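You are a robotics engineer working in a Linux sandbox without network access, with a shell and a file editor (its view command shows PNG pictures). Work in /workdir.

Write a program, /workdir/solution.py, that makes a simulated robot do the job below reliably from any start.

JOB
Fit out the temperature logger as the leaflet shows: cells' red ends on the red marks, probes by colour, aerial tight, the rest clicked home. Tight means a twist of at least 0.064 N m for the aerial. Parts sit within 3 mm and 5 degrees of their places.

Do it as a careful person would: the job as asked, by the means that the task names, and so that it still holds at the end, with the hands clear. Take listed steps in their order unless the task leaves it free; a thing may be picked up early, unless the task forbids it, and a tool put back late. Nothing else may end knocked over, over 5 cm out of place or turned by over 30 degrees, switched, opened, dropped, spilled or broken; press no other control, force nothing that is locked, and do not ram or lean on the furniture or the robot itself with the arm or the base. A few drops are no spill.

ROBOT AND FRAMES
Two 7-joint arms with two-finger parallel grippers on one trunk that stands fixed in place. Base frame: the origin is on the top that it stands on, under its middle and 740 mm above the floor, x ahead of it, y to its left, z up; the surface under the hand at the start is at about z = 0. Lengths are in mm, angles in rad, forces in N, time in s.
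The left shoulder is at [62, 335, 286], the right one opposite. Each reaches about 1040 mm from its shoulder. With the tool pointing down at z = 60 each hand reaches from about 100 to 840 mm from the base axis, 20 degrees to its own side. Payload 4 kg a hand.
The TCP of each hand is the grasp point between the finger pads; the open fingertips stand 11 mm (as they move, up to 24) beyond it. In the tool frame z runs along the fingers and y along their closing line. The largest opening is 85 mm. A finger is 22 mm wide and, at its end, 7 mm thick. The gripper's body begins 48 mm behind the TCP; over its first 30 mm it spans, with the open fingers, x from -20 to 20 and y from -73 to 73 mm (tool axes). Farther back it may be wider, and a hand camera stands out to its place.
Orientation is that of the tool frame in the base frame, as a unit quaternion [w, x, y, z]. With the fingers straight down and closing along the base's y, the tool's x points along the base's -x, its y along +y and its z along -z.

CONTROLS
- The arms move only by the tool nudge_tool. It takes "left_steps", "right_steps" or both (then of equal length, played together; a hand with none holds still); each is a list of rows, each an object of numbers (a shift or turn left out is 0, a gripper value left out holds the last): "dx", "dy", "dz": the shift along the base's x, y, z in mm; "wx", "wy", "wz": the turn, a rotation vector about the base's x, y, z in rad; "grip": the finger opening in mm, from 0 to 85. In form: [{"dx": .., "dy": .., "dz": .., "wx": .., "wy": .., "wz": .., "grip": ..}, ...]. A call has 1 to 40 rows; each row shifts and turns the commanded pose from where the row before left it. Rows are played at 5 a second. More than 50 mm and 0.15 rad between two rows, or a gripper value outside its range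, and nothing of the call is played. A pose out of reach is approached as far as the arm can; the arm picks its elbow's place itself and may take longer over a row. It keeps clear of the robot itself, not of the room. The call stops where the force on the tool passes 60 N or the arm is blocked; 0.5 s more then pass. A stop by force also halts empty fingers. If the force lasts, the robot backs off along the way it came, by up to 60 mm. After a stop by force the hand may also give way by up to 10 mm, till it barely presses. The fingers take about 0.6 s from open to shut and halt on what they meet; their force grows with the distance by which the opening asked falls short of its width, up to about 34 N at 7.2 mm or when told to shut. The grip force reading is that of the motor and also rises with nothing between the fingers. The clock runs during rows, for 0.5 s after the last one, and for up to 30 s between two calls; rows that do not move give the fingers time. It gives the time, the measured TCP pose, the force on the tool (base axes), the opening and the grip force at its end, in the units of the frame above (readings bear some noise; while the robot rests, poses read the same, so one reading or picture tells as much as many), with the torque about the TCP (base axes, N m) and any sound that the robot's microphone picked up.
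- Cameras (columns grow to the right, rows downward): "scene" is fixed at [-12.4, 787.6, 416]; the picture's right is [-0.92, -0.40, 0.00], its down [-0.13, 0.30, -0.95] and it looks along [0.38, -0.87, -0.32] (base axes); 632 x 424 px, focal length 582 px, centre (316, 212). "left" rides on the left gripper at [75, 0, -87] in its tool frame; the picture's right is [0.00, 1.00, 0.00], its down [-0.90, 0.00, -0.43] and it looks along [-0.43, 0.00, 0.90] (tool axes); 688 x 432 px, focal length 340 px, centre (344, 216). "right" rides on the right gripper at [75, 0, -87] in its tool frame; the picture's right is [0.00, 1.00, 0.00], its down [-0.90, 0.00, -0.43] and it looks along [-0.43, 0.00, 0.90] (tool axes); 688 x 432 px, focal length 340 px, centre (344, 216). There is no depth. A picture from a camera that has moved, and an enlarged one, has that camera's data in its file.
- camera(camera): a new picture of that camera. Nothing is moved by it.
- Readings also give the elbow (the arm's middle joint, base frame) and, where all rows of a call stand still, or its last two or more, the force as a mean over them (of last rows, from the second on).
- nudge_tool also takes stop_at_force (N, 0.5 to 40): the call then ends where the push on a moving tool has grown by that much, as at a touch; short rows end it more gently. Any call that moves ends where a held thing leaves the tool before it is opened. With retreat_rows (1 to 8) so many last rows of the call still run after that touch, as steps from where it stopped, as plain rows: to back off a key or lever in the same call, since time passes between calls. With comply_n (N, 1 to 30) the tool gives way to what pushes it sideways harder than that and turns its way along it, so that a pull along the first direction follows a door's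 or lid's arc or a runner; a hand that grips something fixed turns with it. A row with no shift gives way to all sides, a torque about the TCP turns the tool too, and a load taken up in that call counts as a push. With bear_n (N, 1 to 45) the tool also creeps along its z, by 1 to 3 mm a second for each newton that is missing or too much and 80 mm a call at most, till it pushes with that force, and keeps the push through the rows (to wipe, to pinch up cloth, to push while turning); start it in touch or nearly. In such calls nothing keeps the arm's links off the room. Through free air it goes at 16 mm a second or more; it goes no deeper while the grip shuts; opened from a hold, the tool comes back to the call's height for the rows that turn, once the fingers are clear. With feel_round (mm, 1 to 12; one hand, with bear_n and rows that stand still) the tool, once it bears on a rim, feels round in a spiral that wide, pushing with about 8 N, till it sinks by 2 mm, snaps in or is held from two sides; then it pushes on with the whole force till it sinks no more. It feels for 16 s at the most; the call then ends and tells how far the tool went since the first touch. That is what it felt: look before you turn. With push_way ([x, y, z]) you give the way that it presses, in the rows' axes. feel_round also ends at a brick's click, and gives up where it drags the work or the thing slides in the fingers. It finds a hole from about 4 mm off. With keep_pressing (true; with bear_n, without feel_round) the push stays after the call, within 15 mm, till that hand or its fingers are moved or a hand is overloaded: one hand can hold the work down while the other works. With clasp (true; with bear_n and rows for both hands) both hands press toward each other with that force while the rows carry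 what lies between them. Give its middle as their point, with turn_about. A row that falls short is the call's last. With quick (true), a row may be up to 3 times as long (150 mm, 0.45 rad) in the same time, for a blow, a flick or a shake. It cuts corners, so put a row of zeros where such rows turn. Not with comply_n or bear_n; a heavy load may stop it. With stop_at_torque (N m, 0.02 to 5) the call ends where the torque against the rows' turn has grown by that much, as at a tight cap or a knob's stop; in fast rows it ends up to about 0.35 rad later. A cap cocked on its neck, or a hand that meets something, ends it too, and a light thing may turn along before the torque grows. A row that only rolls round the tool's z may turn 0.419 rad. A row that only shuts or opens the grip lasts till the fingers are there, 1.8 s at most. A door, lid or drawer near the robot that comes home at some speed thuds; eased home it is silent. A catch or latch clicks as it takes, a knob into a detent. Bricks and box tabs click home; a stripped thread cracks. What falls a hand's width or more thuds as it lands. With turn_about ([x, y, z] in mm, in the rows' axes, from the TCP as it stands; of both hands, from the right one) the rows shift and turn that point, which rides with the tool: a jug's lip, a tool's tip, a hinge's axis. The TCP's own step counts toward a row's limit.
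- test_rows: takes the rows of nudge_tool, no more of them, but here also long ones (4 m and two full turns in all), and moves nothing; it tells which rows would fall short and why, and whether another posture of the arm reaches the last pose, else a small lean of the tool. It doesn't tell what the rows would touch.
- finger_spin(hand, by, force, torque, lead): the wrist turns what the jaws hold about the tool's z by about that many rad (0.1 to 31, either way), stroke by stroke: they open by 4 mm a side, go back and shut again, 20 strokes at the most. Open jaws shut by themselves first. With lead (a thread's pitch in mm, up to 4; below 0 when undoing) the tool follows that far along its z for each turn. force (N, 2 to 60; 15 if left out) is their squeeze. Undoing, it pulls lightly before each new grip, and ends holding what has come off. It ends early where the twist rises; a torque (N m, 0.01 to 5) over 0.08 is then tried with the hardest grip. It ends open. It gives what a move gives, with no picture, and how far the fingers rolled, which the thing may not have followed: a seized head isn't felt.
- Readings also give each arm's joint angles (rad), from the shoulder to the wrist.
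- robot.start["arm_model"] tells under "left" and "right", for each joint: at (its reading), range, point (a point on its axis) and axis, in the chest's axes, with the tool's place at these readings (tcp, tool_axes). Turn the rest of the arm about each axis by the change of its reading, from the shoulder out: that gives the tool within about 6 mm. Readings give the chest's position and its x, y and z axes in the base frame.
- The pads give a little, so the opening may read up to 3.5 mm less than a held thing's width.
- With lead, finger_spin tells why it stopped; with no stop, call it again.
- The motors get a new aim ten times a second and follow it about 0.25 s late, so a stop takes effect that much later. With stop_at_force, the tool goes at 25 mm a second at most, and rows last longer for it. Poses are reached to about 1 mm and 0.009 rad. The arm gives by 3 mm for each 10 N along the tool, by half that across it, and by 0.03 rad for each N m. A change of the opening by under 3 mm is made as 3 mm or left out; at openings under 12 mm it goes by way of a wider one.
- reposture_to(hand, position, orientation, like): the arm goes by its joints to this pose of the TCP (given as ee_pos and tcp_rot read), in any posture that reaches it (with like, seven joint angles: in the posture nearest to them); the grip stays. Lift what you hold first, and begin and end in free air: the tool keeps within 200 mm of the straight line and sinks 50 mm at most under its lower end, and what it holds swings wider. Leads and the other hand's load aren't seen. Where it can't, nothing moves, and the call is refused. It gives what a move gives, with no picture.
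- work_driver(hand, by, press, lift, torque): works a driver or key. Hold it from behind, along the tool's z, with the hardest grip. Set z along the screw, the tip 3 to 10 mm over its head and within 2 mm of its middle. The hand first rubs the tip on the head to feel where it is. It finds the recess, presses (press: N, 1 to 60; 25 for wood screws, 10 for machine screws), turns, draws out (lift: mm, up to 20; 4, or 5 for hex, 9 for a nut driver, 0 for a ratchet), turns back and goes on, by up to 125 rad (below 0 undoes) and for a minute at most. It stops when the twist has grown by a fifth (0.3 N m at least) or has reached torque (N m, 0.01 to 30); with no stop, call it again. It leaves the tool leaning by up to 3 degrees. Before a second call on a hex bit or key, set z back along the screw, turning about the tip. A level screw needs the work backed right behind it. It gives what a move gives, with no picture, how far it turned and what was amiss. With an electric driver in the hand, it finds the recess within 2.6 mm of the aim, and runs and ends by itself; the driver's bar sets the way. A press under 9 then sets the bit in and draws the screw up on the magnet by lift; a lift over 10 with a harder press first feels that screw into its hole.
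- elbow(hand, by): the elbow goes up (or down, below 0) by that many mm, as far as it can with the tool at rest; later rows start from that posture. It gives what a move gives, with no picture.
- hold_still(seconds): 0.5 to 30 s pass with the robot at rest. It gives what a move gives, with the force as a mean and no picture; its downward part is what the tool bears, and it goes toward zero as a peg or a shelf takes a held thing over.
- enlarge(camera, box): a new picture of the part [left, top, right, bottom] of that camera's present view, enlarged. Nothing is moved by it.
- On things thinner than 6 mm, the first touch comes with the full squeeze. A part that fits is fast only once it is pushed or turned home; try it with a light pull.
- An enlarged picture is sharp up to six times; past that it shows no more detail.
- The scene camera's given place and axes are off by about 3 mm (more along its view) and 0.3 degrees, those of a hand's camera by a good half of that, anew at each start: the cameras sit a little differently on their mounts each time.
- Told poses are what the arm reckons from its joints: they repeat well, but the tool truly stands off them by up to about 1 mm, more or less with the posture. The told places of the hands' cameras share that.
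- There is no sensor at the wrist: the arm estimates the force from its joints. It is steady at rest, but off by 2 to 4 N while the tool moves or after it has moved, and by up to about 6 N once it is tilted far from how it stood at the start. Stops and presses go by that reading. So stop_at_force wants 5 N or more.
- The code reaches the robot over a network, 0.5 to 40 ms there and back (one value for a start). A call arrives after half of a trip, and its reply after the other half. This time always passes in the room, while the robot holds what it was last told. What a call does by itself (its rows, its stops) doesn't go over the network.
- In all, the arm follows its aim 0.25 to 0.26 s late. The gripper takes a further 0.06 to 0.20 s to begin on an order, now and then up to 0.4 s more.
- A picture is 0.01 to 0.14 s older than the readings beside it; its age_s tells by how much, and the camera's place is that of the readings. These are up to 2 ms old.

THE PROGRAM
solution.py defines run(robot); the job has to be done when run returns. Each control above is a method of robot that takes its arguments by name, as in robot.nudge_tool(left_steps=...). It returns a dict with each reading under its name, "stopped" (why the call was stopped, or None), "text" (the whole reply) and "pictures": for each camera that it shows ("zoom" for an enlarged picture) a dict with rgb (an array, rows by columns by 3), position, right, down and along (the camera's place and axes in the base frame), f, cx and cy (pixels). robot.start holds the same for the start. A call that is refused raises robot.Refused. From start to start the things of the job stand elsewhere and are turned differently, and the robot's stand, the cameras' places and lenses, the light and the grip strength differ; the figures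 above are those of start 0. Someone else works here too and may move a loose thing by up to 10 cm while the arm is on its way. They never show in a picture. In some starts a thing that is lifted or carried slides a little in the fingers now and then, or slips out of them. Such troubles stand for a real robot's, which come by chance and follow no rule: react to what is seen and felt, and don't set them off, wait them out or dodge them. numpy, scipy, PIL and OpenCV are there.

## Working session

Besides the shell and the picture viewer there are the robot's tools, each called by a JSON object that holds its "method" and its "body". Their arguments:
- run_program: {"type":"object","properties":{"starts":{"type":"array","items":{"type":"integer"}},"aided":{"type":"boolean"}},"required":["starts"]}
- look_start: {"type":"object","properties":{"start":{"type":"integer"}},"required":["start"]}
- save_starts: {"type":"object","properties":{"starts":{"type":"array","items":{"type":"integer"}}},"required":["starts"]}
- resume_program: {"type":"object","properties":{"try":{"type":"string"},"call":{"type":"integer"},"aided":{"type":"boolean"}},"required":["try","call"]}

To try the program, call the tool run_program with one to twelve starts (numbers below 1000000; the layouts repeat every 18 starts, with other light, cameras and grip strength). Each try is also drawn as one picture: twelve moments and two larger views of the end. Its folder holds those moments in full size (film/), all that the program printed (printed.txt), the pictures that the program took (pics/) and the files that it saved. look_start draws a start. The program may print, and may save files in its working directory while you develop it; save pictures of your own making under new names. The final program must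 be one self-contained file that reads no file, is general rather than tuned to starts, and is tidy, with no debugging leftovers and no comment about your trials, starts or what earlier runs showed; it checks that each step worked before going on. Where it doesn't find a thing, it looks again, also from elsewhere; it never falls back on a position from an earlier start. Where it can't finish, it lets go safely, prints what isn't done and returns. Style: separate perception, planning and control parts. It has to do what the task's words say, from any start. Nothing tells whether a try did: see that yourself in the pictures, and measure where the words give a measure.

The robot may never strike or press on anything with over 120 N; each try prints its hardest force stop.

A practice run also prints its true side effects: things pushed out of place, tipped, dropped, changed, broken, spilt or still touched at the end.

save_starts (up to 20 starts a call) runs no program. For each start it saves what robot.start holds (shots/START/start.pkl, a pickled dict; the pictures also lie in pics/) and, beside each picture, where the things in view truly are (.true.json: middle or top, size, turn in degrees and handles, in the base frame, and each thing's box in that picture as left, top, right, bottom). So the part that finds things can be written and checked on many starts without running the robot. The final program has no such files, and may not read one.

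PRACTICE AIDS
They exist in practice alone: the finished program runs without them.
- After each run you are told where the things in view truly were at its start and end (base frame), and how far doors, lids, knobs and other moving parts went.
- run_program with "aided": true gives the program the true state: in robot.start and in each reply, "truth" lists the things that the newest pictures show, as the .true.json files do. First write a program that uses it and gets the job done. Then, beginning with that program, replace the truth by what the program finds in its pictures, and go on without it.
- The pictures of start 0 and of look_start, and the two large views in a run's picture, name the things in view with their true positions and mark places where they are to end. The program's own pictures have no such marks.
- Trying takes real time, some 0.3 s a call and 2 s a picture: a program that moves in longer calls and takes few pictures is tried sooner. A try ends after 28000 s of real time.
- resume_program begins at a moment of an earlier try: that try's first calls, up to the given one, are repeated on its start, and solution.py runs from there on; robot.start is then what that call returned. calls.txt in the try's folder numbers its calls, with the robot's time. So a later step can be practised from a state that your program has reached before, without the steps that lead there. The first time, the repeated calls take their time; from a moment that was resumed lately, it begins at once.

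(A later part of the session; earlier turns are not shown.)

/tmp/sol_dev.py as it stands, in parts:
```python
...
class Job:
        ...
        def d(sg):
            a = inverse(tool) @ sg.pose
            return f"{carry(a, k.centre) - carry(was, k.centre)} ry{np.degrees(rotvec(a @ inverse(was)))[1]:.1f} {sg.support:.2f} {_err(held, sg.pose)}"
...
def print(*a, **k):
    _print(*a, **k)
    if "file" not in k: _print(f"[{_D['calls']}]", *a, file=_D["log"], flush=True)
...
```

{"method": "run_program", "body": {"starts": [150,151,152,153,154,155]}}

```text
start 150: the program ran to its end; ended at 1105 s after 670 calls; force stops 0; side effects: none; picture: runs/038_start150/film.png
truly, at the start (base frame, mm): logger case middle [366.0, 88.0, 29.0], turned -72.0 degrees; lithium cell middle [323.0, 398.0, 23.0], turned -2.0 degrees; lithium cell middle [281.0, 319.0, 23.0], turned -65.0 degrees; battery cover middle [456.0, 417.0, 21.0], turned 124.0 degrees; display module middle [355.0, -110.0, 22.0], turned -114.0 degrees; memory stick middle [259.0, -106.0, 6.0], turned 159.0 degrees; aerial middle [349.0, -208.0, 53.0], turned -98.0 degrees; red probe middle [413.0, -147.0, 55.0], turned -98.0 degrees; yellow probe middle [402.0, -223.0, 55.0], turned -98.0 degrees; green probe middle [418.0, -110.0, 55.0], turned -98.0 degrees; purple probe middle [407.0, -185.0, 55.0], turned -98.0 degrees; logger leaflet middle [586.0, 80.0, 133.0], turned -90.0 degrees; probe board middle [352.0, -158.0, 13.0], turned -98.0 degrees; battery board middle [357.0, 362.0, 7.0], turned -92.0 degrees
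truly, at the end (base frame, mm): logger case middle [366.0, 87.0, 29.0], turned -73.0 degrees; battery cover middle [319.0, 73.0, 52.0], turned 107.0 degrees; display module middle [347.0, 138.0, 40.0], turned -73.0 degrees; memory stick middle [372.0, 58.0, 48.0], turned -72.0 degrees; aerial middle [431.0, 19.0, 82.0], turned -96.0 degrees; red probe middle [381.0, 179.0, 65.0], turned 109.0 degrees; yellow probe middle [392.0, 143.0, 65.0], turned -95.0 degrees; green probe middle [403.0, 107.0, 65.0], turned -102.0 degrees; purple probe middle [415.0, 70.0, 65.0], turned -94.0 degrees; battery board middle [357.0, 362.0, 7.0], turned -92.0 degrees
Setback: the red probe slipped out of the fingers.
All parts are fitted.

start 151: the program ran to its end; ended at 1056 s after 683 calls; force stops 0; side effects: none; picture: runs/038_start151/film.png
truly, at the start (base frame, mm): logger case middle [336.0, -35.0, 29.0], turned 58.0 degrees; lithium cell middle [342.0, 395.0, 13.0], turned -177.0 degrees; lithium cell middle [302.0, 180.0, 23.0], turned -90.0 degrees; battery cover middle [454.0, 272.0, 21.0], turned -75.0 degrees; display module middle [362.0, -310.0, 22.0], turned -110.0 degrees; memory stick middle [348.0, -229.0, 13.0], turned -155.0 degrees; aerial middle [365.0, -376.0, 53.0], turned -87.0 degrees; red probe middle [415.0, -304.0, 55.0], turned -87.0 degrees; yellow probe middle [419.0, -380.0, 55.0], turned -87.0 degrees; green probe middle [413.0, -266.0, 55.0], turned -87.0 degrees; purple probe middle [417.0, -342.0, 55.0], turned -87.0 degrees; logger leaflet middle [588.0, -46.0, 133.0], turned -89.0 degrees; probe board middle [358.0, -326.0, 13.0], turned -87.0 degrees; battery board middle [364.0, 203.0, 7.0], turned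 -89.0 degrees
truly, at the end (base frame, mm): logger case middle [336.0, -35.0, 29.0], turned 58.0 degrees; battery cover middle [378.0, -61.0, 52.0], turned -122.0 degrees; display module middle [310.0, -83.0, 40.0], turned 58.0 degrees; memory stick middle [355.0, -11.0, 48.0], turned -122.0 degrees; aerial middle [345.0, 59.0, 82.0], turned -79.0 degrees; red probe middle [256.0, -84.0, 65.0], turned -21.0 degrees; yellow probe middle [276.0, -51.0, 65.0], turned -127.0 degrees; green probe middle [296.0, -19.0, 65.0], turned -90.0 degrees; purple probe middle [316.0, 13.0, 65.0], turned -104.0 degrees; probe board middle [359.0, -326.0, 13.0], turned -87.0 degrees
Setback: the display is no longer where it was.
Setback: the memory stick slipped out of the fingers.
All parts are fitted.

start 152: the program ran to its end; ended at 887 s after 584 calls; force stops 0; side effects: none; picture: runs/038_start152/film.png
truly, at the start (base frame, mm): logger case middle [338.0, 96.0, 29.0], turned -158.0 degrees; lithium cell middle [367.0, 357.0, 23.0], turned 69.0 degrees; lithium cell middle [261.0, 256.0, 13.0], turned 131.0 degrees; battery cover middle [452.0, 297.0, 23.0], turned 89.0 degrees; display module middle [278.0, -134.0, 22.0], turned -149.0 degrees; memory stick middle [395.0, -263.0, 6.0], turned 59.0 degrees; aerial middle [362.0, -205.0, 53.0], turned -90.0 degrees; red probe middle [416.0, -136.0, 55.0], turned -90.0 degrees; yellow probe middle [416.0, -212.0, 55.0], turned -90.0 degrees; green probe middle [416.0, -98.0, 55.0], turned -90.0 degrees; purple probe middle [416.0, -174.0, 55.0], turned -90.0 degrees; logger leaflet middle [613.0, 68.0, 133.0], turned -96.0 degrees; probe board middle [358.0, -155.0, 13.0], turned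 -90.0 degrees; battery board middle [370.0, 350.0, 7.0], turned -92.0 degrees
truly, at the end (base frame, mm): logger case middle [338.0, 96.0, 29.0], turned -158.0 degrees; battery cover middle [319.0, 142.0, 52.0], turned 22.0 degrees; display module middle [388.0, 120.0, 40.0], turned -158.0 degrees; memory stick middle [309.0, 88.0, 48.0], turned -158.0 degrees; aerial middle [275.0, 26.0, 82.0], turned -76.0 degrees; red probe middle [431.0, 89.0, 65.0], turned -87.0 degrees; yellow probe middle [396.0, 75.0, 65.0], turned -90.0 degrees; green probe middle [361.0, 60.0, 65.0], turned -117.0 degrees; purple probe middle [326.0, 46.0, 65.0], turned -107.0 degrees; battery board middle [370.0, 350.0, 7.0], turned -92.0 degrees
All parts are fitted.

start 153: the program ran to its end; ended at 1042 s after 652 calls; force stops 0; side effects: none; picture: runs/038_start153/film.png
truly, at the start (base frame, mm): logger case middle [299.0, 5.0, 29.0], turned 162.0 degrees; lithium cell middle [317.0, 276.0, 23.0], turned -5.0 degrees; lithium cell middle [267.0, 214.0, 23.0], turned -67.0 degrees; battery cover middle [392.0, 280.0, 26.0], turned -108.0 degrees; display module middle [255.0, -238.0, 17.0], turned -90.0 degrees; memory stick middle [452.0, -241.0, 6.0], turned -4.0 degrees; aerial middle [361.0, -319.0, 53.0], turned -89.0 degrees; red probe middle [413.0, -249.0, 55.0], turned -89.0 degrees; yellow probe middle [415.0, -325.0, 55.0], turned -89.0 degrees; green probe middle [412.0, -211.0, 55.0], turned -89.0 degrees; purple probe middle [414.0, -287.0, 55.0], turned -89.0 degrees; logger leaflet middle [587.0, 116.0, 133.0], turned -81.0 degrees; probe board middle [356.0, -269.0, 13.0], turned -89.0 degrees; battery board middle [349.0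, 238.0, 7.0], turned -95.0 degrees
truly, at the end (base frame, mm): logger case middle [299.0, 5.0, 29.0], turned 162.0 degrees; battery cover middle [315.0, 51.0, 52.0], turned -18.0 degrees; display module middle [353.0, -10.0, 40.0], turned 162.0 degrees; memory stick middle [272.0, 17.0, 48.0], turned 162.0 degrees; aerial middle [206.0, -9.0, 82.0], turned -80.0 degrees; red probe middle [366.0, -62.0, 65.0], turned -79.0 degrees; yellow probe middle [330.0, -50.0, 65.0], turned -88.0 degrees; green probe middle [294.0, -38.0, 65.0], turned -44.0 degrees; purple probe middle [258.0, -26.0, 65.0], turned -82.0 degrees
All parts are fitted.

start 154: the program ran to its end; ended at 996 s after 637 calls; force stops 0; side effects: none; picture: runs/038_start154/film.png
truly, at the start (base frame, mm): logger case middle [301.0, 90.0, 29.0], turned -79.0 degrees; lithium cell middle [392.0, 478.0, 13.0], turned -20.0 degrees; lithium cell middle [342.0, 271.0, 23.0], turned 12.0 degrees; battery cover middle [425.0, 382.0, 28.0], turned -103.0 degrees; display module middle [321.0, -151.0, 22.0], turned 146.0 degrees; memory stick middle [457.0, -183.0, 6.0], turned 11.0 degrees; aerial middle [364.0, -198.0, 53.0], turned -88.0 degrees; red probe middle [416.0, -127.0, 55.0], turned -88.0 degrees; yellow probe middle [418.0, -203.0, 55.0], turned -88.0 degrees; green probe middle [414.0, -89.0, 55.0], turned -88.0 degrees; purple probe middle [417.0, -165.0, 55.0], turned -88.0 degrees; logger leaflet middle [582.0, 164.0, 133.0], turned -87.0 degrees; probe board middle [358.0, -148.0, 13.0], turned -88.0 degrees; battery board middle [365.0, 350.0, 7.0], turned -89.0 degrees
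truly, at the end (base frame, mm): logger case middle [301.0, 89.0, 29.0], turned -80.0 degrees; battery cover middle [253.0, 81.0, 52.0], turned -80.0 degrees; display module middle [288.0, 143.0, 40.0], turned -79.0 degrees; memory stick middle [303.0, 59.0, 48.0], turned -79.0 degrees; aerial middle [357.0, 14.0, 82.0], turned -92.0 degrees; red probe middle [327.0, 180.0, 65.0], turned -87.0 degrees; yellow probe middle [334.0, 142.0, 65.0], turned -90.0 degrees; green probe middle [341.0, 105.0, 65.0], turned -85.0 degrees; purple probe middle [348.0, 68.0, 65.0], turned -87.0 degrees; battery board middle [365.0, 350.0, 7.0], turned -89.0 degrees
All parts are fitted.

start 155: the program ran to its end; ended at 980 s after 620 calls; force stops 0; side effects: none; picture: runs/038_start155/film.png
truly, at the start (base frame, mm): logger case middle [322.0, 122.0, 29.0], turned 141.0 degrees; lithium cell middle [336.0, 421.0, 23.0], turned 15.0 degrees; lithium cell middle [335.0, 312.0, 23.0], turned 179.0 degrees; battery cover middle [446.0, 367.0, 26.0], turned 166.0 degrees; display module middle [351.0, -102.0, 22.0], turned -70.0 degrees; memory stick middle [389.0, -55.0, 9.0], turned 13.0 degrees; aerial middle [351.0, -214.0, 53.0], turned -89.0 degrees; red probe middle [404.0, -144.0, 55.0], turned -89.0 degrees; yellow probe middle [406.0, -220.0, 55.0], turned -89.0 degrees; green probe middle [403.0, -106.0, 55.0], turned -89.0 degrees; purple probe middle [405.0, -182.0, 55.0], turned -89.0 degrees; logger leaflet middle [607.0, 67.0, 133.0], turned -94.0 degrees; battery board middle [370.0, 346.0, 7.0], turned -91.0 degrees; probe board middle [347.0, -164.0, 13.0], turned -89.0 degrees
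truly, at the end (base frame, mm): logger case middle [322.0, 122.0, 29.0], turned 141.0 degrees; battery cover middle [353.0, 160.0, 52.0], turned 141.0 degrees; display module middle [367.0, 89.0, 40.0], turned 141.0 degrees; memory stick middle [301.0, 143.0, 48.0], turned 141.0 degrees; aerial middle [231.0, 142.0, 82.0], turned -89.0 degrees; red probe middle [361.0, 36.0, 65.0], turned -139.0 degrees; yellow probe middle [331.0, 60.0, 65.0], turned -86.0 degrees; green probe middle [302.0, 84.0, 65.0], turned -76.0 degrees; purple probe middle [272.0, 108.0, 65.0], turned -84.0 degrees; battery board middle [370.0, 346.0, 7.0], turned -91.0 degrees
Setback: the memory stick is no longer where it was.
All parts are fitted.
```

```bash
cd /workdir && python dev/sheet.py view/u3.png 150:366,87,-73 151:336,-35,58 152:338,96,-158 153:299,5,162 154:301,89,-80 155:322,122,141; grep -c finger_spin runs/038*/calls.txt
cat > dev/places.py <<'E'
import re,sys,math
# reads "truly, at the end" lines from stdin and gives each part's offset from its seat in the case's frame
S={'battery cover':(0,-51,52,180),'display module':(-55,-5,40,360),'memory stick':(30,-5,48,180),'aerial':(84,40,82,0),'red probe':(-84,40,65,0),'yellow probe':(-46,40,65,0),'green probe':(-8,40,65,0),'purple probe':(30,40,65,0)}
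for l in sys.stdin:
    T={m[0].strip():(float(m[1]),float(m[2]),float(m[3]),float(m[4])) for m in re.findall(r'([a-z ]+) middle \[([-\d.]+), ([-\d.]+), ([-\d.]+)\], turned ([-\d.]+)',l)}
    x,y,_,a=T['logger case']; c,s=math.cos(math.radians(a)),math.sin(math.radians(a)); d=[];t=[]
    for n,(u,v,z,m) in S.items():
        p=T[n]; v+=2; d.append(math.dist(p[:3],(x+c*u-s*v,y+s*u+c*v,z))); t.append(abs((p[3]-a+m/2)%m-m/2) if m else 0)
    print(l.split()[0],'worst offset %.1f mm, worst turn %.0f deg'%(max(d),max(t)))
E
python dev/places.py <<'E'
146 : logger case middle [213.0, 102.0, 29.0], turned -156.0 degrees; battery cover middle [193.0, 146.0, 52.0], turned -155.0 degrees; display module middle [262.0, 127.0, 40.0], turned -156.0 degrees; memory stick middle [184.0, 92.0, 48.0], turned -157.0 degrees; aerial middle [154.0, 29.0, 82.0], turned -91.0 degrees; red probe middle [307.0, 98.0, 65.0], turned -93.0 degrees; yellow probe middle [272.0, 82.0, 65.0], turned -102.0 degrees; green probe middle [237.0, 67.0, 65.0], turned -126.0 degrees; purple probe middle [203.0, 51.0, 65.0], turned -93.0 degrees
147 : logger case middle [278.0, 12.0, 29.0], turned 100.0 degrees; battery cover middle [327.0, 20.0, 52.0], turned -80.0 degrees; display module middle [291.0, -42.0, 40.0], turned 100.0 degrees; memory stick middle [276.0, 41.0, 48.0], turned 101.0 degrees; aerial middle [222.0, 87.0, 82.0], turned -94.0 degrees; red probe middle [251.0, -79.0, 65.0], turned -74.0 degrees; yellow probe middle [245.0, -41.0, 65.0], turned -82.0 degrees; green probe middle [238.0, -4.0, 65.0], turned -73.0 degrees; purple probe middle [232.0, 34.0, 65.0], turned -73.0 degrees
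148 : logger case middle [307.0, -5.0, 29.0], turned -151.0 degrees; battery cover middle [283.0, 38.0, 52.0], turned 29.0 degrees; display module middle [354.0, 25.0, 40.0], turned -151.0 degrees; memory stick middle [279.0, -17.0, 48.0], turned -150.0 degrees; aerial middle [254.0, -82.0, 82.0], turned -89.0 degrees; red probe middle [401.0, -1.0, 65.0], turned -58.0 degrees; yellow probe middle [367.0, -19.0, 65.0], turned -89.0 degrees; green probe middle [334.0, -38.0, 65.0], turned -127.0 degrees; purple probe middle [301.0, -56.0, 65.0], turned -115.0 degrees
149 : logger case middle [302.0, 64.0, 29.0], turned 96.0 degrees; battery cover middle [351.0, 69.0, 52.0], turned 96.0 degrees; display module middle [311.0, 10.0, 40.0], turned 96.0 degrees; memory stick middle [302.0, 94.0, 48.0], turned 96.0 degrees; aerial middle [251.0, 143.0, 82.0], turned -80.0 degrees; red probe middle [269.0, -24.0, 65.0], turned -92.0 degrees; yellow probe middle [265.0, 14.0, 65.0], turned -55.0 degrees; green probe middle [261.0, 51.0, 65.0], turned -86.0 degrees; purple probe middle [257.0, 89.0, 65.0], turned -92.0 degrees
150 : logger case middle [366.0, 87.0, 29.0], turned -73.0 degrees; battery cover middle [319.0, 73.0, 52.0], turned 107.0 degrees; display module middle [347.0, 138.0, 40.0], turned -73.0 degrees; memory stick middle [372.0, 58.0, 48.0], turned -72.0 degrees; aerial middle [431.0, 19.0, 82.0], turned -96.0 degrees; red probe middle [381.0, 179.0, 65.0], turned 109.0 degrees; yellow probe middle [392.0, 143.0, 65.0], turned -95.0 degrees; green probe middle [403.0, 107.0, 65.0], turned -102.0 degrees; purple probe middle [415.0, 70.0, 65.0], turned -94.0 degrees
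151 : logger case middle [336.0, -35.0, 29.0], turned 58.0 degrees; battery cover middle [378.0, -61.0, 52.0], turned -122.0 degrees; display module middle [310.0, -83.0, 40.0], turned 58.0 degrees; memory stick middle [355.0, -11.0, 48.0], turned -122.0 degrees; aerial middle [345.0, 59.0, 82.0], turned -79.0 degrees; red probe middle [256.0, -84.0, 65.0], turned -21.0 degrees; yellow probe middle [276.0, -51.0, 65.0], turned -127.0 degrees; green probe middle [296.0, -19.0, 65.0], turned -90.0 degrees; purple probe middle [316.0, 13.0, 65.0], turned -104.0 degrees
152 : logger case middle [338.0, 96.0, 29.0], turned -158.0 degrees; battery cover middle [319.0, 142.0, 52.0], turned 22.0 degrees; display module middle [388.0, 120.0, 40.0], turned -158.0 degrees; memory stick middle [309.0, 88.0, 48.0], turned -158.0 degrees; aerial middle [275.0, 26.0, 82.0], turned -76.0 degrees; red probe middle [431.0, 89.0, 65.0], turned -87.0 degrees; yellow probe middle [396.0, 75.0, 65.0], turned -90.0 degrees; green probe middle [361.0, 60.0, 65.0], turned -117.0 degrees; purple probe middle [326.0, 46.0, 65.0], turned -107.0 degrees
153 : logger case middle [299.0, 5.0, 29.0], turned 162.0 degrees; battery cover middle [315.0, 51.0, 52.0], turned -18.0 degrees; display module middle [353.0, -10.0, 40.0], turned 162.0 degrees; memory stick middle [272.0, 17.0, 48.0], turned 162.0 degrees; aerial middle [206.0, -9.0, 82.0], turned -80.0 degrees; red probe middle [366.0, -62.0, 65.0], turned -79.0 degrees; yellow probe middle [330.0, -50.0, 65.0], turned -88.0 degrees; green probe middle [294.0, -38.0, 65.0], turned -44.0 degrees; purple probe middle [258.0, -26.0, 65.0], turned -82.0 degrees
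154 : logger case middle [301.0, 89.0, 29.0], turned -80.0 degrees; battery cover middle [253.0, 81.0, 52.0], turned -80.0 degrees; display module middle [288.0, 143.0, 40.0], turned -79.0 degrees; memory stick middle [303.0, 59.0, 48.0], turned -79.0 degrees; aerial middle [357.0, 14.0, 82.0], turned -92.0 degrees; red probe middle [327.0, 180.0, 65.0], turned -87.0 degrees; yellow probe middle [334.0, 142.0, 65.0], turned -90.0 degrees; green probe middle [341.0, 105.0, 65.0], turned -85.0 degrees; purple probe middle [348.0, 68.0, 65.0], turned -87.0 degrees
155 : logger case middle [322.0, 122.0, 29.0], turned 141.0 degrees; battery cover middle [353.0, 160.0, 52.0], turned 141.0 degrees; display module middle [367.0, 89.0, 40.0], turned 141.0 degrees; memory stick middle [301.0, 143.0, 48.0], turned 141.0 degrees; aerial middle [231.0, 142.0, 82.0], turned -89.0 degrees; red probe middle [361.0, 36.0, 65.0], turned -139.0 degrees; yellow probe middle [331.0, 60.0, 65.0], turned -86.0 degrees; green probe middle [302.0, 84.0, 65.0], turned -76.0 degrees; purple probe middle [272.0, 108.0, 65.0], turned -84.0 degrees
E
```

```text
runs/038_start150/calls.txt:3
runs/038_start151/calls.txt:3
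runs/038_start152/calls.txt:3
runs/038_start153/calls.txt:3
runs/038_start154/calls.txt:3
runs/038_start155/calls.txt:4
146 worst offset 0.8 mm, worst turn 1 deg
147 worst offset 1.1 mm, worst turn 1 deg
148 worst offset 0.8 mm, worst turn 1 deg
149 worst offset 0.7 mm, worst turn 0 deg
150 worst offset 0.9 mm, worst turn 1 deg
151 worst offset 0.8 mm, worst turn 0 deg
152 worst offset 0.9 mm, worst turn 0 deg
153 worst offset 1.1 mm, worst turn 0 deg
154 worst offset 1.3 mm, worst turn 1 deg
155 worst offset 0.8 mm, worst turn 0 deg
```

View /workdir/view/u3.png

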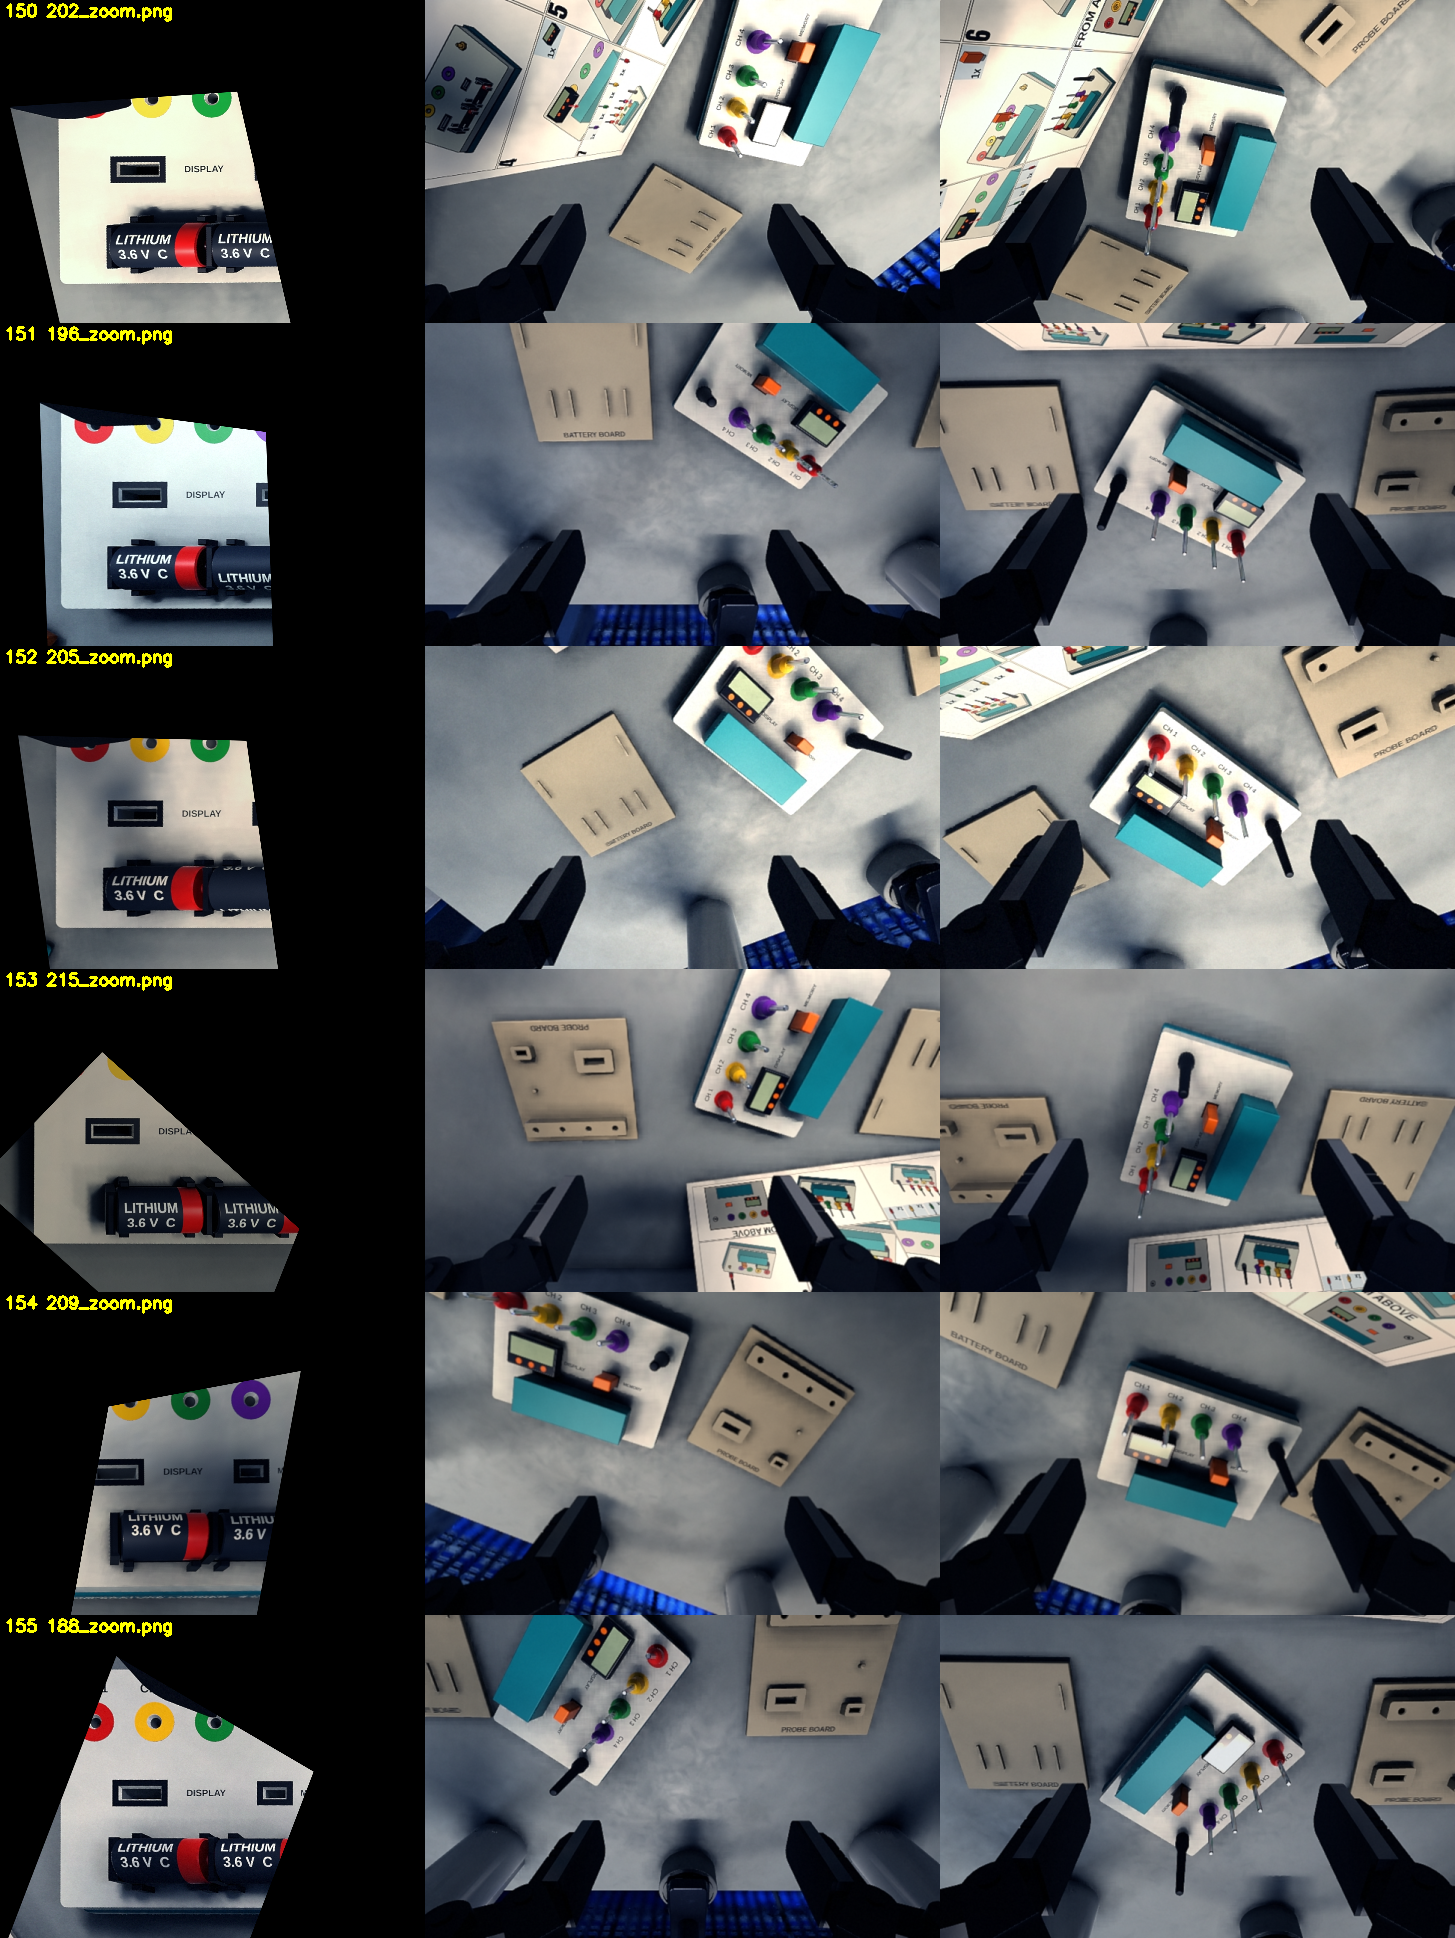

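{"method": "run_program", "body": {"starts": [20417,73002,151515,248861,333001,407790,512348,600613,718280,804455,911119,987654]}}

```text
start 20417: the program ran to its end; ended at 1007 s after 649 calls; force stops 0; side effects: none; picture: runs/039_start20417/film.png
truly, at the start (base frame, mm): logger case middle [302.0, 64.0, 29.0], turned 96.0 degrees; lithium cell middle [269.0, 347.0, 23.0], turned 21.0 degrees; lithium cell middle [312.0, 244.0, 23.0], turned 159.0 degrees; battery cover middle [367.0, 317.0, 28.0], turned 94.0 degrees; display module middle [225.0, -187.0, 22.0], turned -84.0 degrees; memory stick middle [316.0, -219.0, 16.0], turned 57.0 degrees; aerial middle [303.0, -262.0, 53.0], turned -87.0 degrees; red probe middle [353.0, -190.0, 55.0], turned -87.0 degrees; yellow probe middle [358.0, -266.0, 55.0], turned -87.0 degrees; green probe middle [351.0, -152.0, 55.0], turned -87.0 degrees; purple probe middle [356.0, -228.0, 55.0], turned -87.0 degrees; logger leaflet middle [524.0, -25.0, 133.0], turned -87.0 degrees; probe board middle [297.0, -212.0, 13.0], turned -87.0 degrees; battery board middle [314.0, 327.0, 7.0], turned -69.0 degrees
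truly, at the end (base frame, mm): logger case middle [302.0, 64.0, 29.0], turned 96.0 degrees; battery cover middle [350.0, 69.0, 52.0], turned 96.0 degrees; display module middle [311.0, 10.0, 40.0], turned 96.0 degrees; memory stick middle [301.0, 94.0, 48.0], turned 96.0 degrees; aerial middle [251.0, 142.0, 82.0], turned -79.0 degrees; red probe middle [269.0, -25.0, 65.0], turned -124.0 degrees; yellow probe middle [265.0, 13.0, 65.0], turned -87.0 degrees; green probe middle [261.0, 51.0, 65.0], turned -89.0 degrees; purple probe middle [257.0, 89.0, 65.0], turned -82.0 degrees; battery board middle [314.0, 327.0, 7.0], turned -69.0 degrees
Setback: something is in the way of the fingers at the second cell.
Setback: something is in the way of the fingers at the second cell.
Setback: something is in the way of the fingers at the second cell.
All parts are fitted.

start 73002: the program ran to its end; ended at 1045 s after 677 calls; force stops 0; side effects: none; picture: runs/039_start73002/film.png
truly, at the start (base frame, mm): logger case middle [304.0, 76.0, 29.0], turned -72.0 degrees; lithium cell middle [282.0, 422.0, 23.0], turned 131.0 degrees; lithium cell middle [277.0, 359.0, 23.0], turned -2.0 degrees; battery cover middle [370.0, 395.0, 26.0], turned -72.0 degrees; display module middle [318.0, -100.0, 22.0], turned 77.0 degrees; memory stick middle [268.0, -274.0, 6.0], turned 114.0 degrees; aerial middle [312.0, -205.0, 53.0], turned -90.0 degrees; red probe middle [366.0, -136.0, 55.0], turned -90.0 degrees; yellow probe middle [366.0, -212.0, 55.0], turned -90.0 degrees; green probe middle [366.0, -98.0, 55.0], turned -90.0 degrees; purple probe middle [366.0, -174.0, 55.0], turned -90.0 degrees; logger leaflet middle [538.0, 114.0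, 133.0], turned -89.0 degrees; probe board middle [308.0, -155.0, 13.0], turned -90.0 degrees; battery board middle [318.0, 349.0, 7.0], turned -89.0 degrees
truly, at the end (base frame, mm): logger case middle [304.0, 76.0, 29.0], turned -72.0 degrees; battery cover middle [257.0, 61.0, 52.0], turned -72.0 degrees; display module middle [284.0, 127.0, 40.0], turned -72.0 degrees; memory stick middle [310.0, 47.0, 48.0], turned 108.0 degrees; aerial middle [370.0, 9.0, 82.0], turned -127.0 degrees; red probe middle [318.0, 169.0, 65.0], turned -88.0 degrees; yellow probe middle [329.0, 133.0, 65.0], turned -101.0 degrees; green probe middle [341.0, 97.0, 65.0], turned -90.0 degrees; purple probe middle [353.0, 61.0, 65.0], turned -83.0 degrees; battery board middle [318.0, 349.0, 7.0], turned -89.0 degrees
Setback: the second cell slipped out of the fingers.
Setback: the display is no longer where it was.
Setback: the memory stick slipped out of the fingers.
All parts are fitted.

start 151515: the program ran to its end; ended at 1136 s after 675 calls; force stops 0; side effects: none; picture: runs/039_start151515/film.png
truly, at the start (base frame, mm): logger case middle [299.0, 4.0, 29.0], turned 162.0 degrees; lithium cell middle [317.0, 276.0, 23.0], turned -5.0 degrees; lithium cell middle [267.0, 214.0, 23.0], turned -67.0 degrees; battery cover middle [392.0, 280.0, 26.0], turned -108.0 degrees; display module middle [255.0, -238.0, 17.0], turned -90.0 degrees; memory stick middle [452.0, -241.0, 6.0], turned -4.0 degrees; aerial middle [361.0, -319.0, 53.0], turned -89.0 degrees; red probe middle [413.0, -249.0, 55.0], turned -89.0 degrees; yellow probe middle [415.0, -325.0, 55.0], turned -89.0 degrees; green probe middle [412.0, -211.0, 55.0], turned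 -89.0 degrees; purple probe middle [414.0, -287.0, 55.0], turned -89.0 degrees; logger leaflet middle [587.0, 116.0, 133.0], turned -81.0 degrees; battery board middle [349.0, 238.0, 7.0], turned -95.0 degrees; probe board middle [356.0, -269.0, 13.0], turned -89.0 degrees
truly, at the end (base frame, mm): logger case middle [300.0, 4.0, 29.0], turned 162.0 degrees; battery cover middle [315.0, 51.0, 52.0], turned -18.0 degrees; display module middle [353.0, -10.0, 40.0], turned 162.0 degrees; memory stick middle [272.0, 16.0, 48.0], turned 162.0 degrees; aerial middle [207.0, -10.0, 82.0], turned -91.0 degrees; red probe middle [367.0, -62.0, 65.0], turned -84.0 degrees; yellow probe middle [330.0, -50.0, 65.0], turned -119.0 degrees; green probe middle [294.0, -38.0, 65.0], turned -48.0 degrees; purple probe middle [258.0, -26.0, 65.0], turned -46.0 degrees
Setback: the memory stick could not be brought into its seat.
All parts are fitted.

start 248861: the program ran to its end; ended at 937 s after 607 calls; force stops 0; side effects: none; picture: runs/039_start248861/film.png
truly, at the start (base frame, mm): logger case middle [322.0, 122.0, 29.0], turned 141.0 degrees; lithium cell middle [336.0, 421.0, 23.0], turned 15.0 degrees; lithium cell middle [335.0, 312.0, 23.0], turned 179.0 degrees; battery cover middle [446.0, 367.0, 26.0], turned 166.0 degrees; display module middle [351.0, -102.0, 22.0], turned -70.0 degrees; memory stick middle [389.0, -55.0, 9.0], turned 13.0 degrees; aerial middle [351.0, -214.0, 53.0], turned -89.0 degrees; red probe middle [404.0, -144.0, 55.0], turned -89.0 degrees; yellow probe middle [406.0, -220.0, 55.0], turned -89.0 degrees; green probe middle [403.0, -106.0, 55.0], turned -89.0 degrees; purple probe middle [405.0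, -182.0, 55.0], turned -89.0 degrees; logger leaflet middle [607.0, 67.0, 133.0], turned -94.0 degrees; probe board middle [347.0, -164.0, 13.0], turned -89.0 degrees; battery board middle [370.0, 346.0, 7.0], turned -91.0 degrees
truly, at the end (base frame, mm): logger case middle [322.0, 121.0, 29.0], turned 141.0 degrees; battery cover middle [353.0, 160.0, 52.0], turned 141.0 degrees; display module middle [366.0, 89.0, 40.0], turned 141.0 degrees; memory stick middle [300.0, 143.0, 48.0], turned 141.0 degrees; aerial middle [230.0, 142.0, 82.0], turned -87.0 degrees; red probe middle [361.0, 36.0, 65.0], turned -94.0 degrees; yellow probe middle [331.0, 60.0, 65.0], turned -95.0 degrees; green probe middle [302.0, 84.0, 65.0], turned -69.0 degrees; purple probe middle [272.0, 108.0, 65.0], turned -85.0 degrees; battery board middle [370.0, 346.0, 7.0], turned -91.0 degrees
All parts are fitted.

start 333001: the program ran to its end; ended at 1104 s after 659 calls; force stops 0; side effects: none; picture: runs/039_start333001/film.png
truly, at the start (base frame, mm): logger case middle [172.0, 111.0, 29.0], turned 69.0 degrees; lithium cell middle [233.0, 525.0, 13.0], turned -180.0 degrees; lithium cell middle [316.0, 365.0, 23.0], turned 4.0 degrees; battery cover middle [337.0, 423.0, 27.0], turned 143.0 degrees; display module middle [235.0, -100.0, 22.0], turned -54.0 degrees; memory stick middle [333.0, -251.0, 6.0], turned -113.0 degrees; aerial middle [233.0, -191.0, 53.0], turned -90.0 degrees; red probe middle [287.0, -122.0, 55.0], turned -90.0 degrees; yellow probe middle [287.0, -198.0, 55.0], turned -90.0 degrees; green probe middle [287.0, -84.0, 55.0], turned -90.0 degrees; purple probe middle [287.0, -160.0, 55.0], turned -90.0 degrees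; logger leaflet middle [510.0, 15.0, 133.0], turned -92.0 degrees; probe board middle [229.0, -141.0, 13.0], turned -90.0 degrees; battery board middle [278.0, 354.0, 7.0], turned -81.0 degrees
truly, at the end (base frame, mm): logger case middle [173.0, 111.0, 29.0], turned 69.0 degrees; battery cover middle [218.0, 93.0, 52.0], turned 69.0 degrees; display module middle [155.0, 59.0, 40.0], turned 69.0 degrees; memory stick middle [186.0, 137.0, 48.0], turned 69.0 degrees; aerial middle [164.0, 205.0, 82.0], turned -90.0 degrees; red probe middle [103.0, 48.0, 65.0], turned -116.0 degrees; yellow probe middle [117.0, 84.0, 65.0], turned -86.0 degrees; green probe middle [131.0, 119.0, 65.0], turned -94.0 degrees; purple probe middle [144.0, 154.0, 65.0], turned -98.0 degrees; battery board middle [278.0, 354.0, 7.0], turned -81.0 degrees
All parts are fitted.

start 407790: the program ran to its end; ended at 950 s after 615 calls; force stops 0; side effects: none; picture: runs/039_start407790/film.png
truly, at the start (base frame, mm): logger case middle [352.0, 6.0, 29.0], turned -100.0 degrees; lithium cell middle [343.0, 308.0, 23.0], turned -3.0 degrees; lithium cell middle [263.0, 113.0, 13.0], turned 163.0 degrees; battery cover middle [440.0, 303.0, 28.0], turned -118.0 degrees; display module middle [260.0, -161.0, 12.0], turned 24.0 degrees; memory stick middle [369.0, -217.0, 16.0], turned 150.0 degrees; aerial middle [351.0, -304.0, 53.0], turned -96.0 degrees; red probe middle [411.0, -240.0, 55.0], turned -96.0 degrees; yellow probe middle [404.0, -316.0, 55.0], turned -96.0 degrees; green probe middle [415.0, -203.0, 55.0], turned -96.0 degrees; purple probe middle [407.0, -278.0, 55.0], turned -96.0 degrees; logger leaflet middle [587.0, -47.0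, 133.0], turned -94.0 degrees; probe board middle [352.0, -254.0, 13.0], turned -96.0 degrees; battery board middle [376.0, 272.0, 7.0], turned -93.0 degrees
truly, at the end (base frame, mm): logger case middle [352.0, 6.0, 29.0], turned -100.0 degrees; battery cover middle [304.0, 15.0, 52.0], turned -100.0 degrees; display module middle [359.0, 61.0, 40.0], turned -100.0 degrees; memory stick middle [344.0, -23.0, 48.0], turned -100.0 degrees; aerial middle [378.0, -84.0, 82.0], turned -94.0 degrees; red probe middle [408.0, 82.0, 65.0], turned -97.0 degrees; yellow probe middle [402.0, 44.0, 65.0], turned -96.0 degrees; green probe middle [395.0, 7.0, 65.0], turned -92.0 degrees; purple probe middle [388.0, -31.0, 65.0], turned -95.0 degrees
All parts are fitted.

start 512348: the program ran to its end; ended at 984 s after 603 calls; force stops 0; side effects: none; picture: runs/039_start512348/film.png
truly, at the start (base frame, mm): logger case middle [289.0, -28.0, 29.0], turned -136.0 degrees; lithium cell middle [277.0, 285.0, 23.0], turned -2.0 degrees; lithium cell middle [255.0, 124.0, 13.0], turned 149.0 degrees; battery cover middle [401.0, 225.0, 22.0], turned -95.0 degrees; display module middle [222.0, -238.0, 22.0], turned 128.0 degrees; memory stick middle [407.0, -321.0, 10.0], turned -87.0 degrees; aerial middle [309.0, -312.0, 53.0], turned -85.0 degrees; red probe middle [357.0, -238.0, 55.0], turned -85.0 degrees; yellow probe middle [363.0, -314.0, 55.0], turned -85.0 degrees; green probe middle [354.0, -201.0, 55.0], turned -85.0 degrees; purple probe middle [360.0, -276.0, 55.0], turned -85.0 degrees; logger leaflet middle [565.0, 0.0, 133.0], turned -95.0 degrees; probe board middle [301.0, -262.0, 13.0], turned -85.0 degrees
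truly, at the end (base frame, mm): logger case middle [288.0, -28.0, 29.0], turned -137.0 degrees; battery cover middle [255.0, 8.0, 52.0], turned -136.0 degrees; display module middle [326.0, 12.0, 40.0], turned -137.0 degrees; memory stick middle [265.0, -47.0, 49.0], turned 44.0 degrees; aerial middle [256.0, -116.0, 82.0], turned -77.0 degrees; red probe middle [378.0, -1.0, 65.0], turned -21.0 degrees; yellow probe middle [351.0, -27.0, 65.0], turned -48.0 degrees; green probe middle [323.0, -53.0, 65.0], turned -110.0 degrees; purple probe middle [296.0, -79.0, 65.0], turned -88.0 degrees
All parts are fitted.

start 600613: the program ran to its end; ended at 969 s after 599 calls; force stops 0; side effects: none; picture: runs/039_start600613/film.png
truly, at the start (base frame, mm): logger case middle [336.0, -35.0, 29.0], turned 58.0 degrees; lithium cell middle [342.0, 395.0, 13.0], turned -177.0 degrees; lithium cell middle [302.0, 180.0, 23.0], turned -90.0 degrees; battery cover middle [454.0, 272.0, 21.0], turned -75.0 degrees; display module middle [362.0, -310.0, 22.0], turned -110.0 degrees; memory stick middle [348.0, -229.0, 13.0], turned -155.0 degrees; aerial middle [365.0, -376.0, 53.0], turned -87.0 degrees; red probe middle [415.0, -304.0, 55.0], turned -87.0 degrees; yellow probe middle [419.0, -380.0, 55.0], turned -87.0 degrees; green probe middle [413.0, -266.0, 55.0], turned -87.0 degrees; purple probe middle [417.0, -342.0, 55.0], turned -87.0 degrees; logger leaflet middle [588.0, -46.0, 133.0], turned -89.0 degrees; probe board middle [358.0, -326.0, 13.0], turned -87.0 degrees; battery board middle [364.0, 203.0, 7.0], turned -89.0 degrees
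truly, at the end (base frame, mm): logger case middle [336.0, -35.0, 29.0], turned 58.0 degrees; battery cover middle [378.0, -60.0, 52.0], turned -121.0 degrees; display module middle [310.0, -83.0, 40.0], turned 58.0 degrees; memory stick middle [354.0, -11.0, 48.0], turned 58.0 degrees; aerial middle [345.0, 59.0, 82.0], turned -81.0 degrees; red probe middle [257.0, -84.0, 65.0], turned -156.0 degrees; yellow probe middle [276.0, -52.0, 65.0], turned -81.0 degrees; green probe middle [296.0, -19.0, 65.0], turned -84.0 degrees; purple probe middle [316.0, 13.0, 65.0], turned -81.0 degrees; probe board middle [358.0, -326.0, 13.0], turned -87.0 degrees
All parts are fitted.

start 718280: the program ran to its end; ended at 878 s after 563 calls; force stops 0; side effects: none; picture: runs/039_start718280/film.png
truly, at the start (base frame, mm): logger case middle [338.0, 96.0, 29.0], turned -158.0 degrees; lithium cell middle [367.0, 357.0, 23.0], turned 69.0 degrees; lithium cell middle [261.0, 256.0, 13.0], turned 131.0 degrees; battery cover middle [451.0, 297.0, 23.0], turned 89.0 degrees; display module middle [278.0, -134.0, 22.0], turned -149.0 degrees; memory stick middle [395.0, -263.0, 6.0], turned 59.0 degrees; aerial middle [362.0, -205.0, 53.0], turned -90.0 degrees; red probe middle [416.0, -136.0, 55.0], turned -90.0 degrees; yellow probe middle [416.0, -212.0, 55.0], turned -90.0 degrees; green probe middle [416.0, -98.0, 55.0], turned -90.0 degrees; purple probe middle [416.0, -174.0, 55.0], turned -90.0 degrees; probe board middle [358.0, -155.0, 13.0], turned -90.0 degrees; logger leaflet middle [613.0, 68.0, 133.0], turned -96.0 degrees; battery board middle [370.0, 351.0, 7.0], turned -92.0 degrees
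truly, at the end (base frame, mm): logger case middle [337.0, 96.0, 29.0], turned -158.0 degrees; battery cover middle [319.0, 142.0, 52.0], turned 22.0 degrees; display module middle [387.0, 120.0, 40.0], turned -158.0 degrees; memory stick middle [308.0, 88.0, 48.0], turned -159.0 degrees; aerial middle [275.0, 26.0, 82.0], turned -131.0 degrees; red probe middle [431.0, 89.0, 65.0], turned -85.0 degrees; yellow probe middle [396.0, 75.0, 65.0], turned -59.0 degrees; green probe middle [360.0, 60.0, 65.0], turned -132.0 degrees; purple probe middle [325.0, 46.0, 65.0], turned -91.0 degrees; battery board middle [369.0, 351.0, 7.0], turned -93.0 degrees
All parts are fitted.

start 804455: the program ran to its end; ended at 970 s after 601 calls; force stops 0; side effects: none; picture: runs/039_start804455/film.png
truly, at the start (base frame, mm): logger case middle [271.0, 109.0, 29.0], turned 22.0 degrees; lithium cell middle [344.0, 391.0, 23.0], turned -2.0 degrees; lithium cell middle [378.0, 237.0, 13.0], turned -128.0 degrees; battery cover middle [447.0, 422.0, 27.0], turned 122.0 degrees; display module middle [254.0, -124.0, 12.0], turned 51.0 degrees; memory stick middle [354.0, -188.0, 16.0], turned 107.0 degrees; aerial middle [381.0, -221.0, 53.0], turned -84.0 degrees; red probe middle [428.0, -147.0, 55.0], turned -84.0 degrees; yellow probe middle [436.0, -223.0, 55.0], turned -84.0 degrees; green probe middle [425.0, -110.0, 55.0], turned -84.0 degrees; purple probe middle [432.0, -185.0, 55.0], turned -84.0 degrees; probe board middle [372.0, -172.0, 13.0], turned -84.0 degrees; logger leaflet middle [620.0, 95.0, 133.0], turned -91.0 degrees; battery board middle [378.0, 355.0, 7.0], turned -92.0 degrees
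truly, at the end (base frame, mm): logger case middle [271.0, 109.0, 29.0], turned 22.0 degrees; battery cover middle [289.0, 64.0, 52.0], turned -158.0 degrees; display module middle [221.0, 85.0, 40.0], turned 22.0 degrees; memory stick middle [300.0, 118.0, 48.0], turned 22.0 degrees; aerial middle [332.0, 180.0, 82.0], turned -81.0 degrees; red probe middle [177.0, 116.0, 65.0], turned -120.0 degrees; yellow probe middle [212.0, 130.0, 65.0], turned -77.0 degrees; green probe middle [247.0, 145.0, 65.0], turned -130.0 degrees; purple probe middle [282.0, 159.0, 65.0], turned -128.0 degrees; battery board middle [378.0, 355.0, 7.0], turned -92.0 degrees
All parts are fitted.

start 911119: the program ran to its end; ended at 1181 s after 745 calls; force stops 0; side effects: none; picture: runs/039_start911119/film.png
truly, at the start (base frame, mm): logger case middle [191.0, -31.0, 29.0], turned 17.0 degrees; lithium cell middle [231.0, 441.0, 13.0], turned -166.0 degrees; lithium cell middle [251.0, 168.0, 23.0], turned -174.0 degrees; battery cover middle [322.0, 233.0, 26.0], turned -95.0 degrees; display module middle [274.0, -197.0, 22.0], turned -99.0 degrees; memory stick middle [151.0, -220.0, 6.0], turned -4.0 degrees; aerial middle [285.0, -296.0, 53.0], turned -84.0 degrees; red probe middle [331.0, -222.0, 55.0], turned -84.0 degrees; yellow probe middle [339.0, -298.0, 55.0], turned -84.0 degrees; green probe middle [327.0, -184.0, 55.0], turned -84.0 degrees; purple probe middle [335.0, -260.0, 55.0], turned -84.0 degrees; logger leaflet middle [522.0, 86.0, 133.0], turned -87.0 degrees; probe board middle [275.0, -247.0, 13.0], turned -84.0 degrees
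truly, at the end (base frame, mm): logger case middle [191.0, -31.0, 29.0], turned 18.0 degrees; battery cover middle [206.0, -78.0, 52.0], turned -162.0 degrees; display module middle [140.0, -51.0, 40.0], turned 18.0 degrees; memory stick middle [220.0, -25.0, 48.0], turned 18.0 degrees; aerial middle [258.0, 34.0, 82.0], turned -90.0 degrees; red probe middle [98.0, -17.0, 65.0], turned -97.0 degrees; yellow probe middle [134.0, -5.0, 65.0], turned -64.0 degrees; green probe middle [171.0, 6.0, 65.0], turned -134.0 degrees; purple probe middle [207.0, 18.0, 65.0], turned -103.0 degrees
Setback: the second cell slipped out of the fingers.
Setback: the second cell slipped out of the fingers.
Setback: the memory stick slipped out of the fingers.
All parts are fitted.

start 987654: the program ran to its end; ended at 984 s after 624 calls; force stops 0; side effects: none; picture: runs/039_start987654/film.png
truly, at the start (base frame, mm): logger case middle [304.0, 76.0, 29.0], turned -72.0 degrees; lithium cell middle [282.0, 422.0, 23.0], turned 131.0 degrees; lithium cell middle [277.0, 359.0, 23.0], turned -2.0 degrees; battery cover middle [370.0, 395.0, 26.0], turned -72.0 degrees; display module middle [318.0, -100.0, 22.0], turned 77.0 degrees; memory stick middle [268.0, -274.0, 6.0], turned 114.0 degrees; aerial middle [312.0, -205.0, 53.0], turned -90.0 degrees; red probe middle [366.0, -136.0, 55.0], turned -90.0 degrees; yellow probe middle [366.0, -212.0, 55.0], turned -90.0 degrees; green probe middle [366.0, -98.0, 55.0], turned -90.0 degrees; purple probe middle [366.0, -174.0, 55.0], turned -90.0 degrees; logger leaflet middle [538.0, 114.0, 133.0], turned -89.0 degrees; probe board middle [308.0, -155.0, 13.0], turned -90.0 degrees; battery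 board middle [318.0, 349.0, 7.0], turned -89.0 degrees
truly, at the end (base frame, mm): logger case middle [304.0, 76.0, 29.0], turned -72.0 degrees; battery cover middle [257.0, 61.0, 52.0], turned -72.0 degrees; display module middle [284.0, 127.0, 40.0], turned -72.0 degrees; memory stick middle [310.0, 47.0, 48.0], turned 108.0 degrees; aerial middle [370.0, 9.0, 82.0], turned -92.0 degrees; red probe middle [318.0, 169.0, 65.0], turned -95.0 degrees; yellow probe middle [329.0, 133.0, 65.0], turned -87.0 degrees; green probe middle [341.0, 97.0, 65.0], turned -93.0 degrees; purple probe middle [353.0, 61.0, 65.0], turned -95.0 degrees; battery board middle [318.0, 349.0, 7.0], turned -89.0 degrees
Setback: the display is no longer where it was.
All parts are fitted.
```

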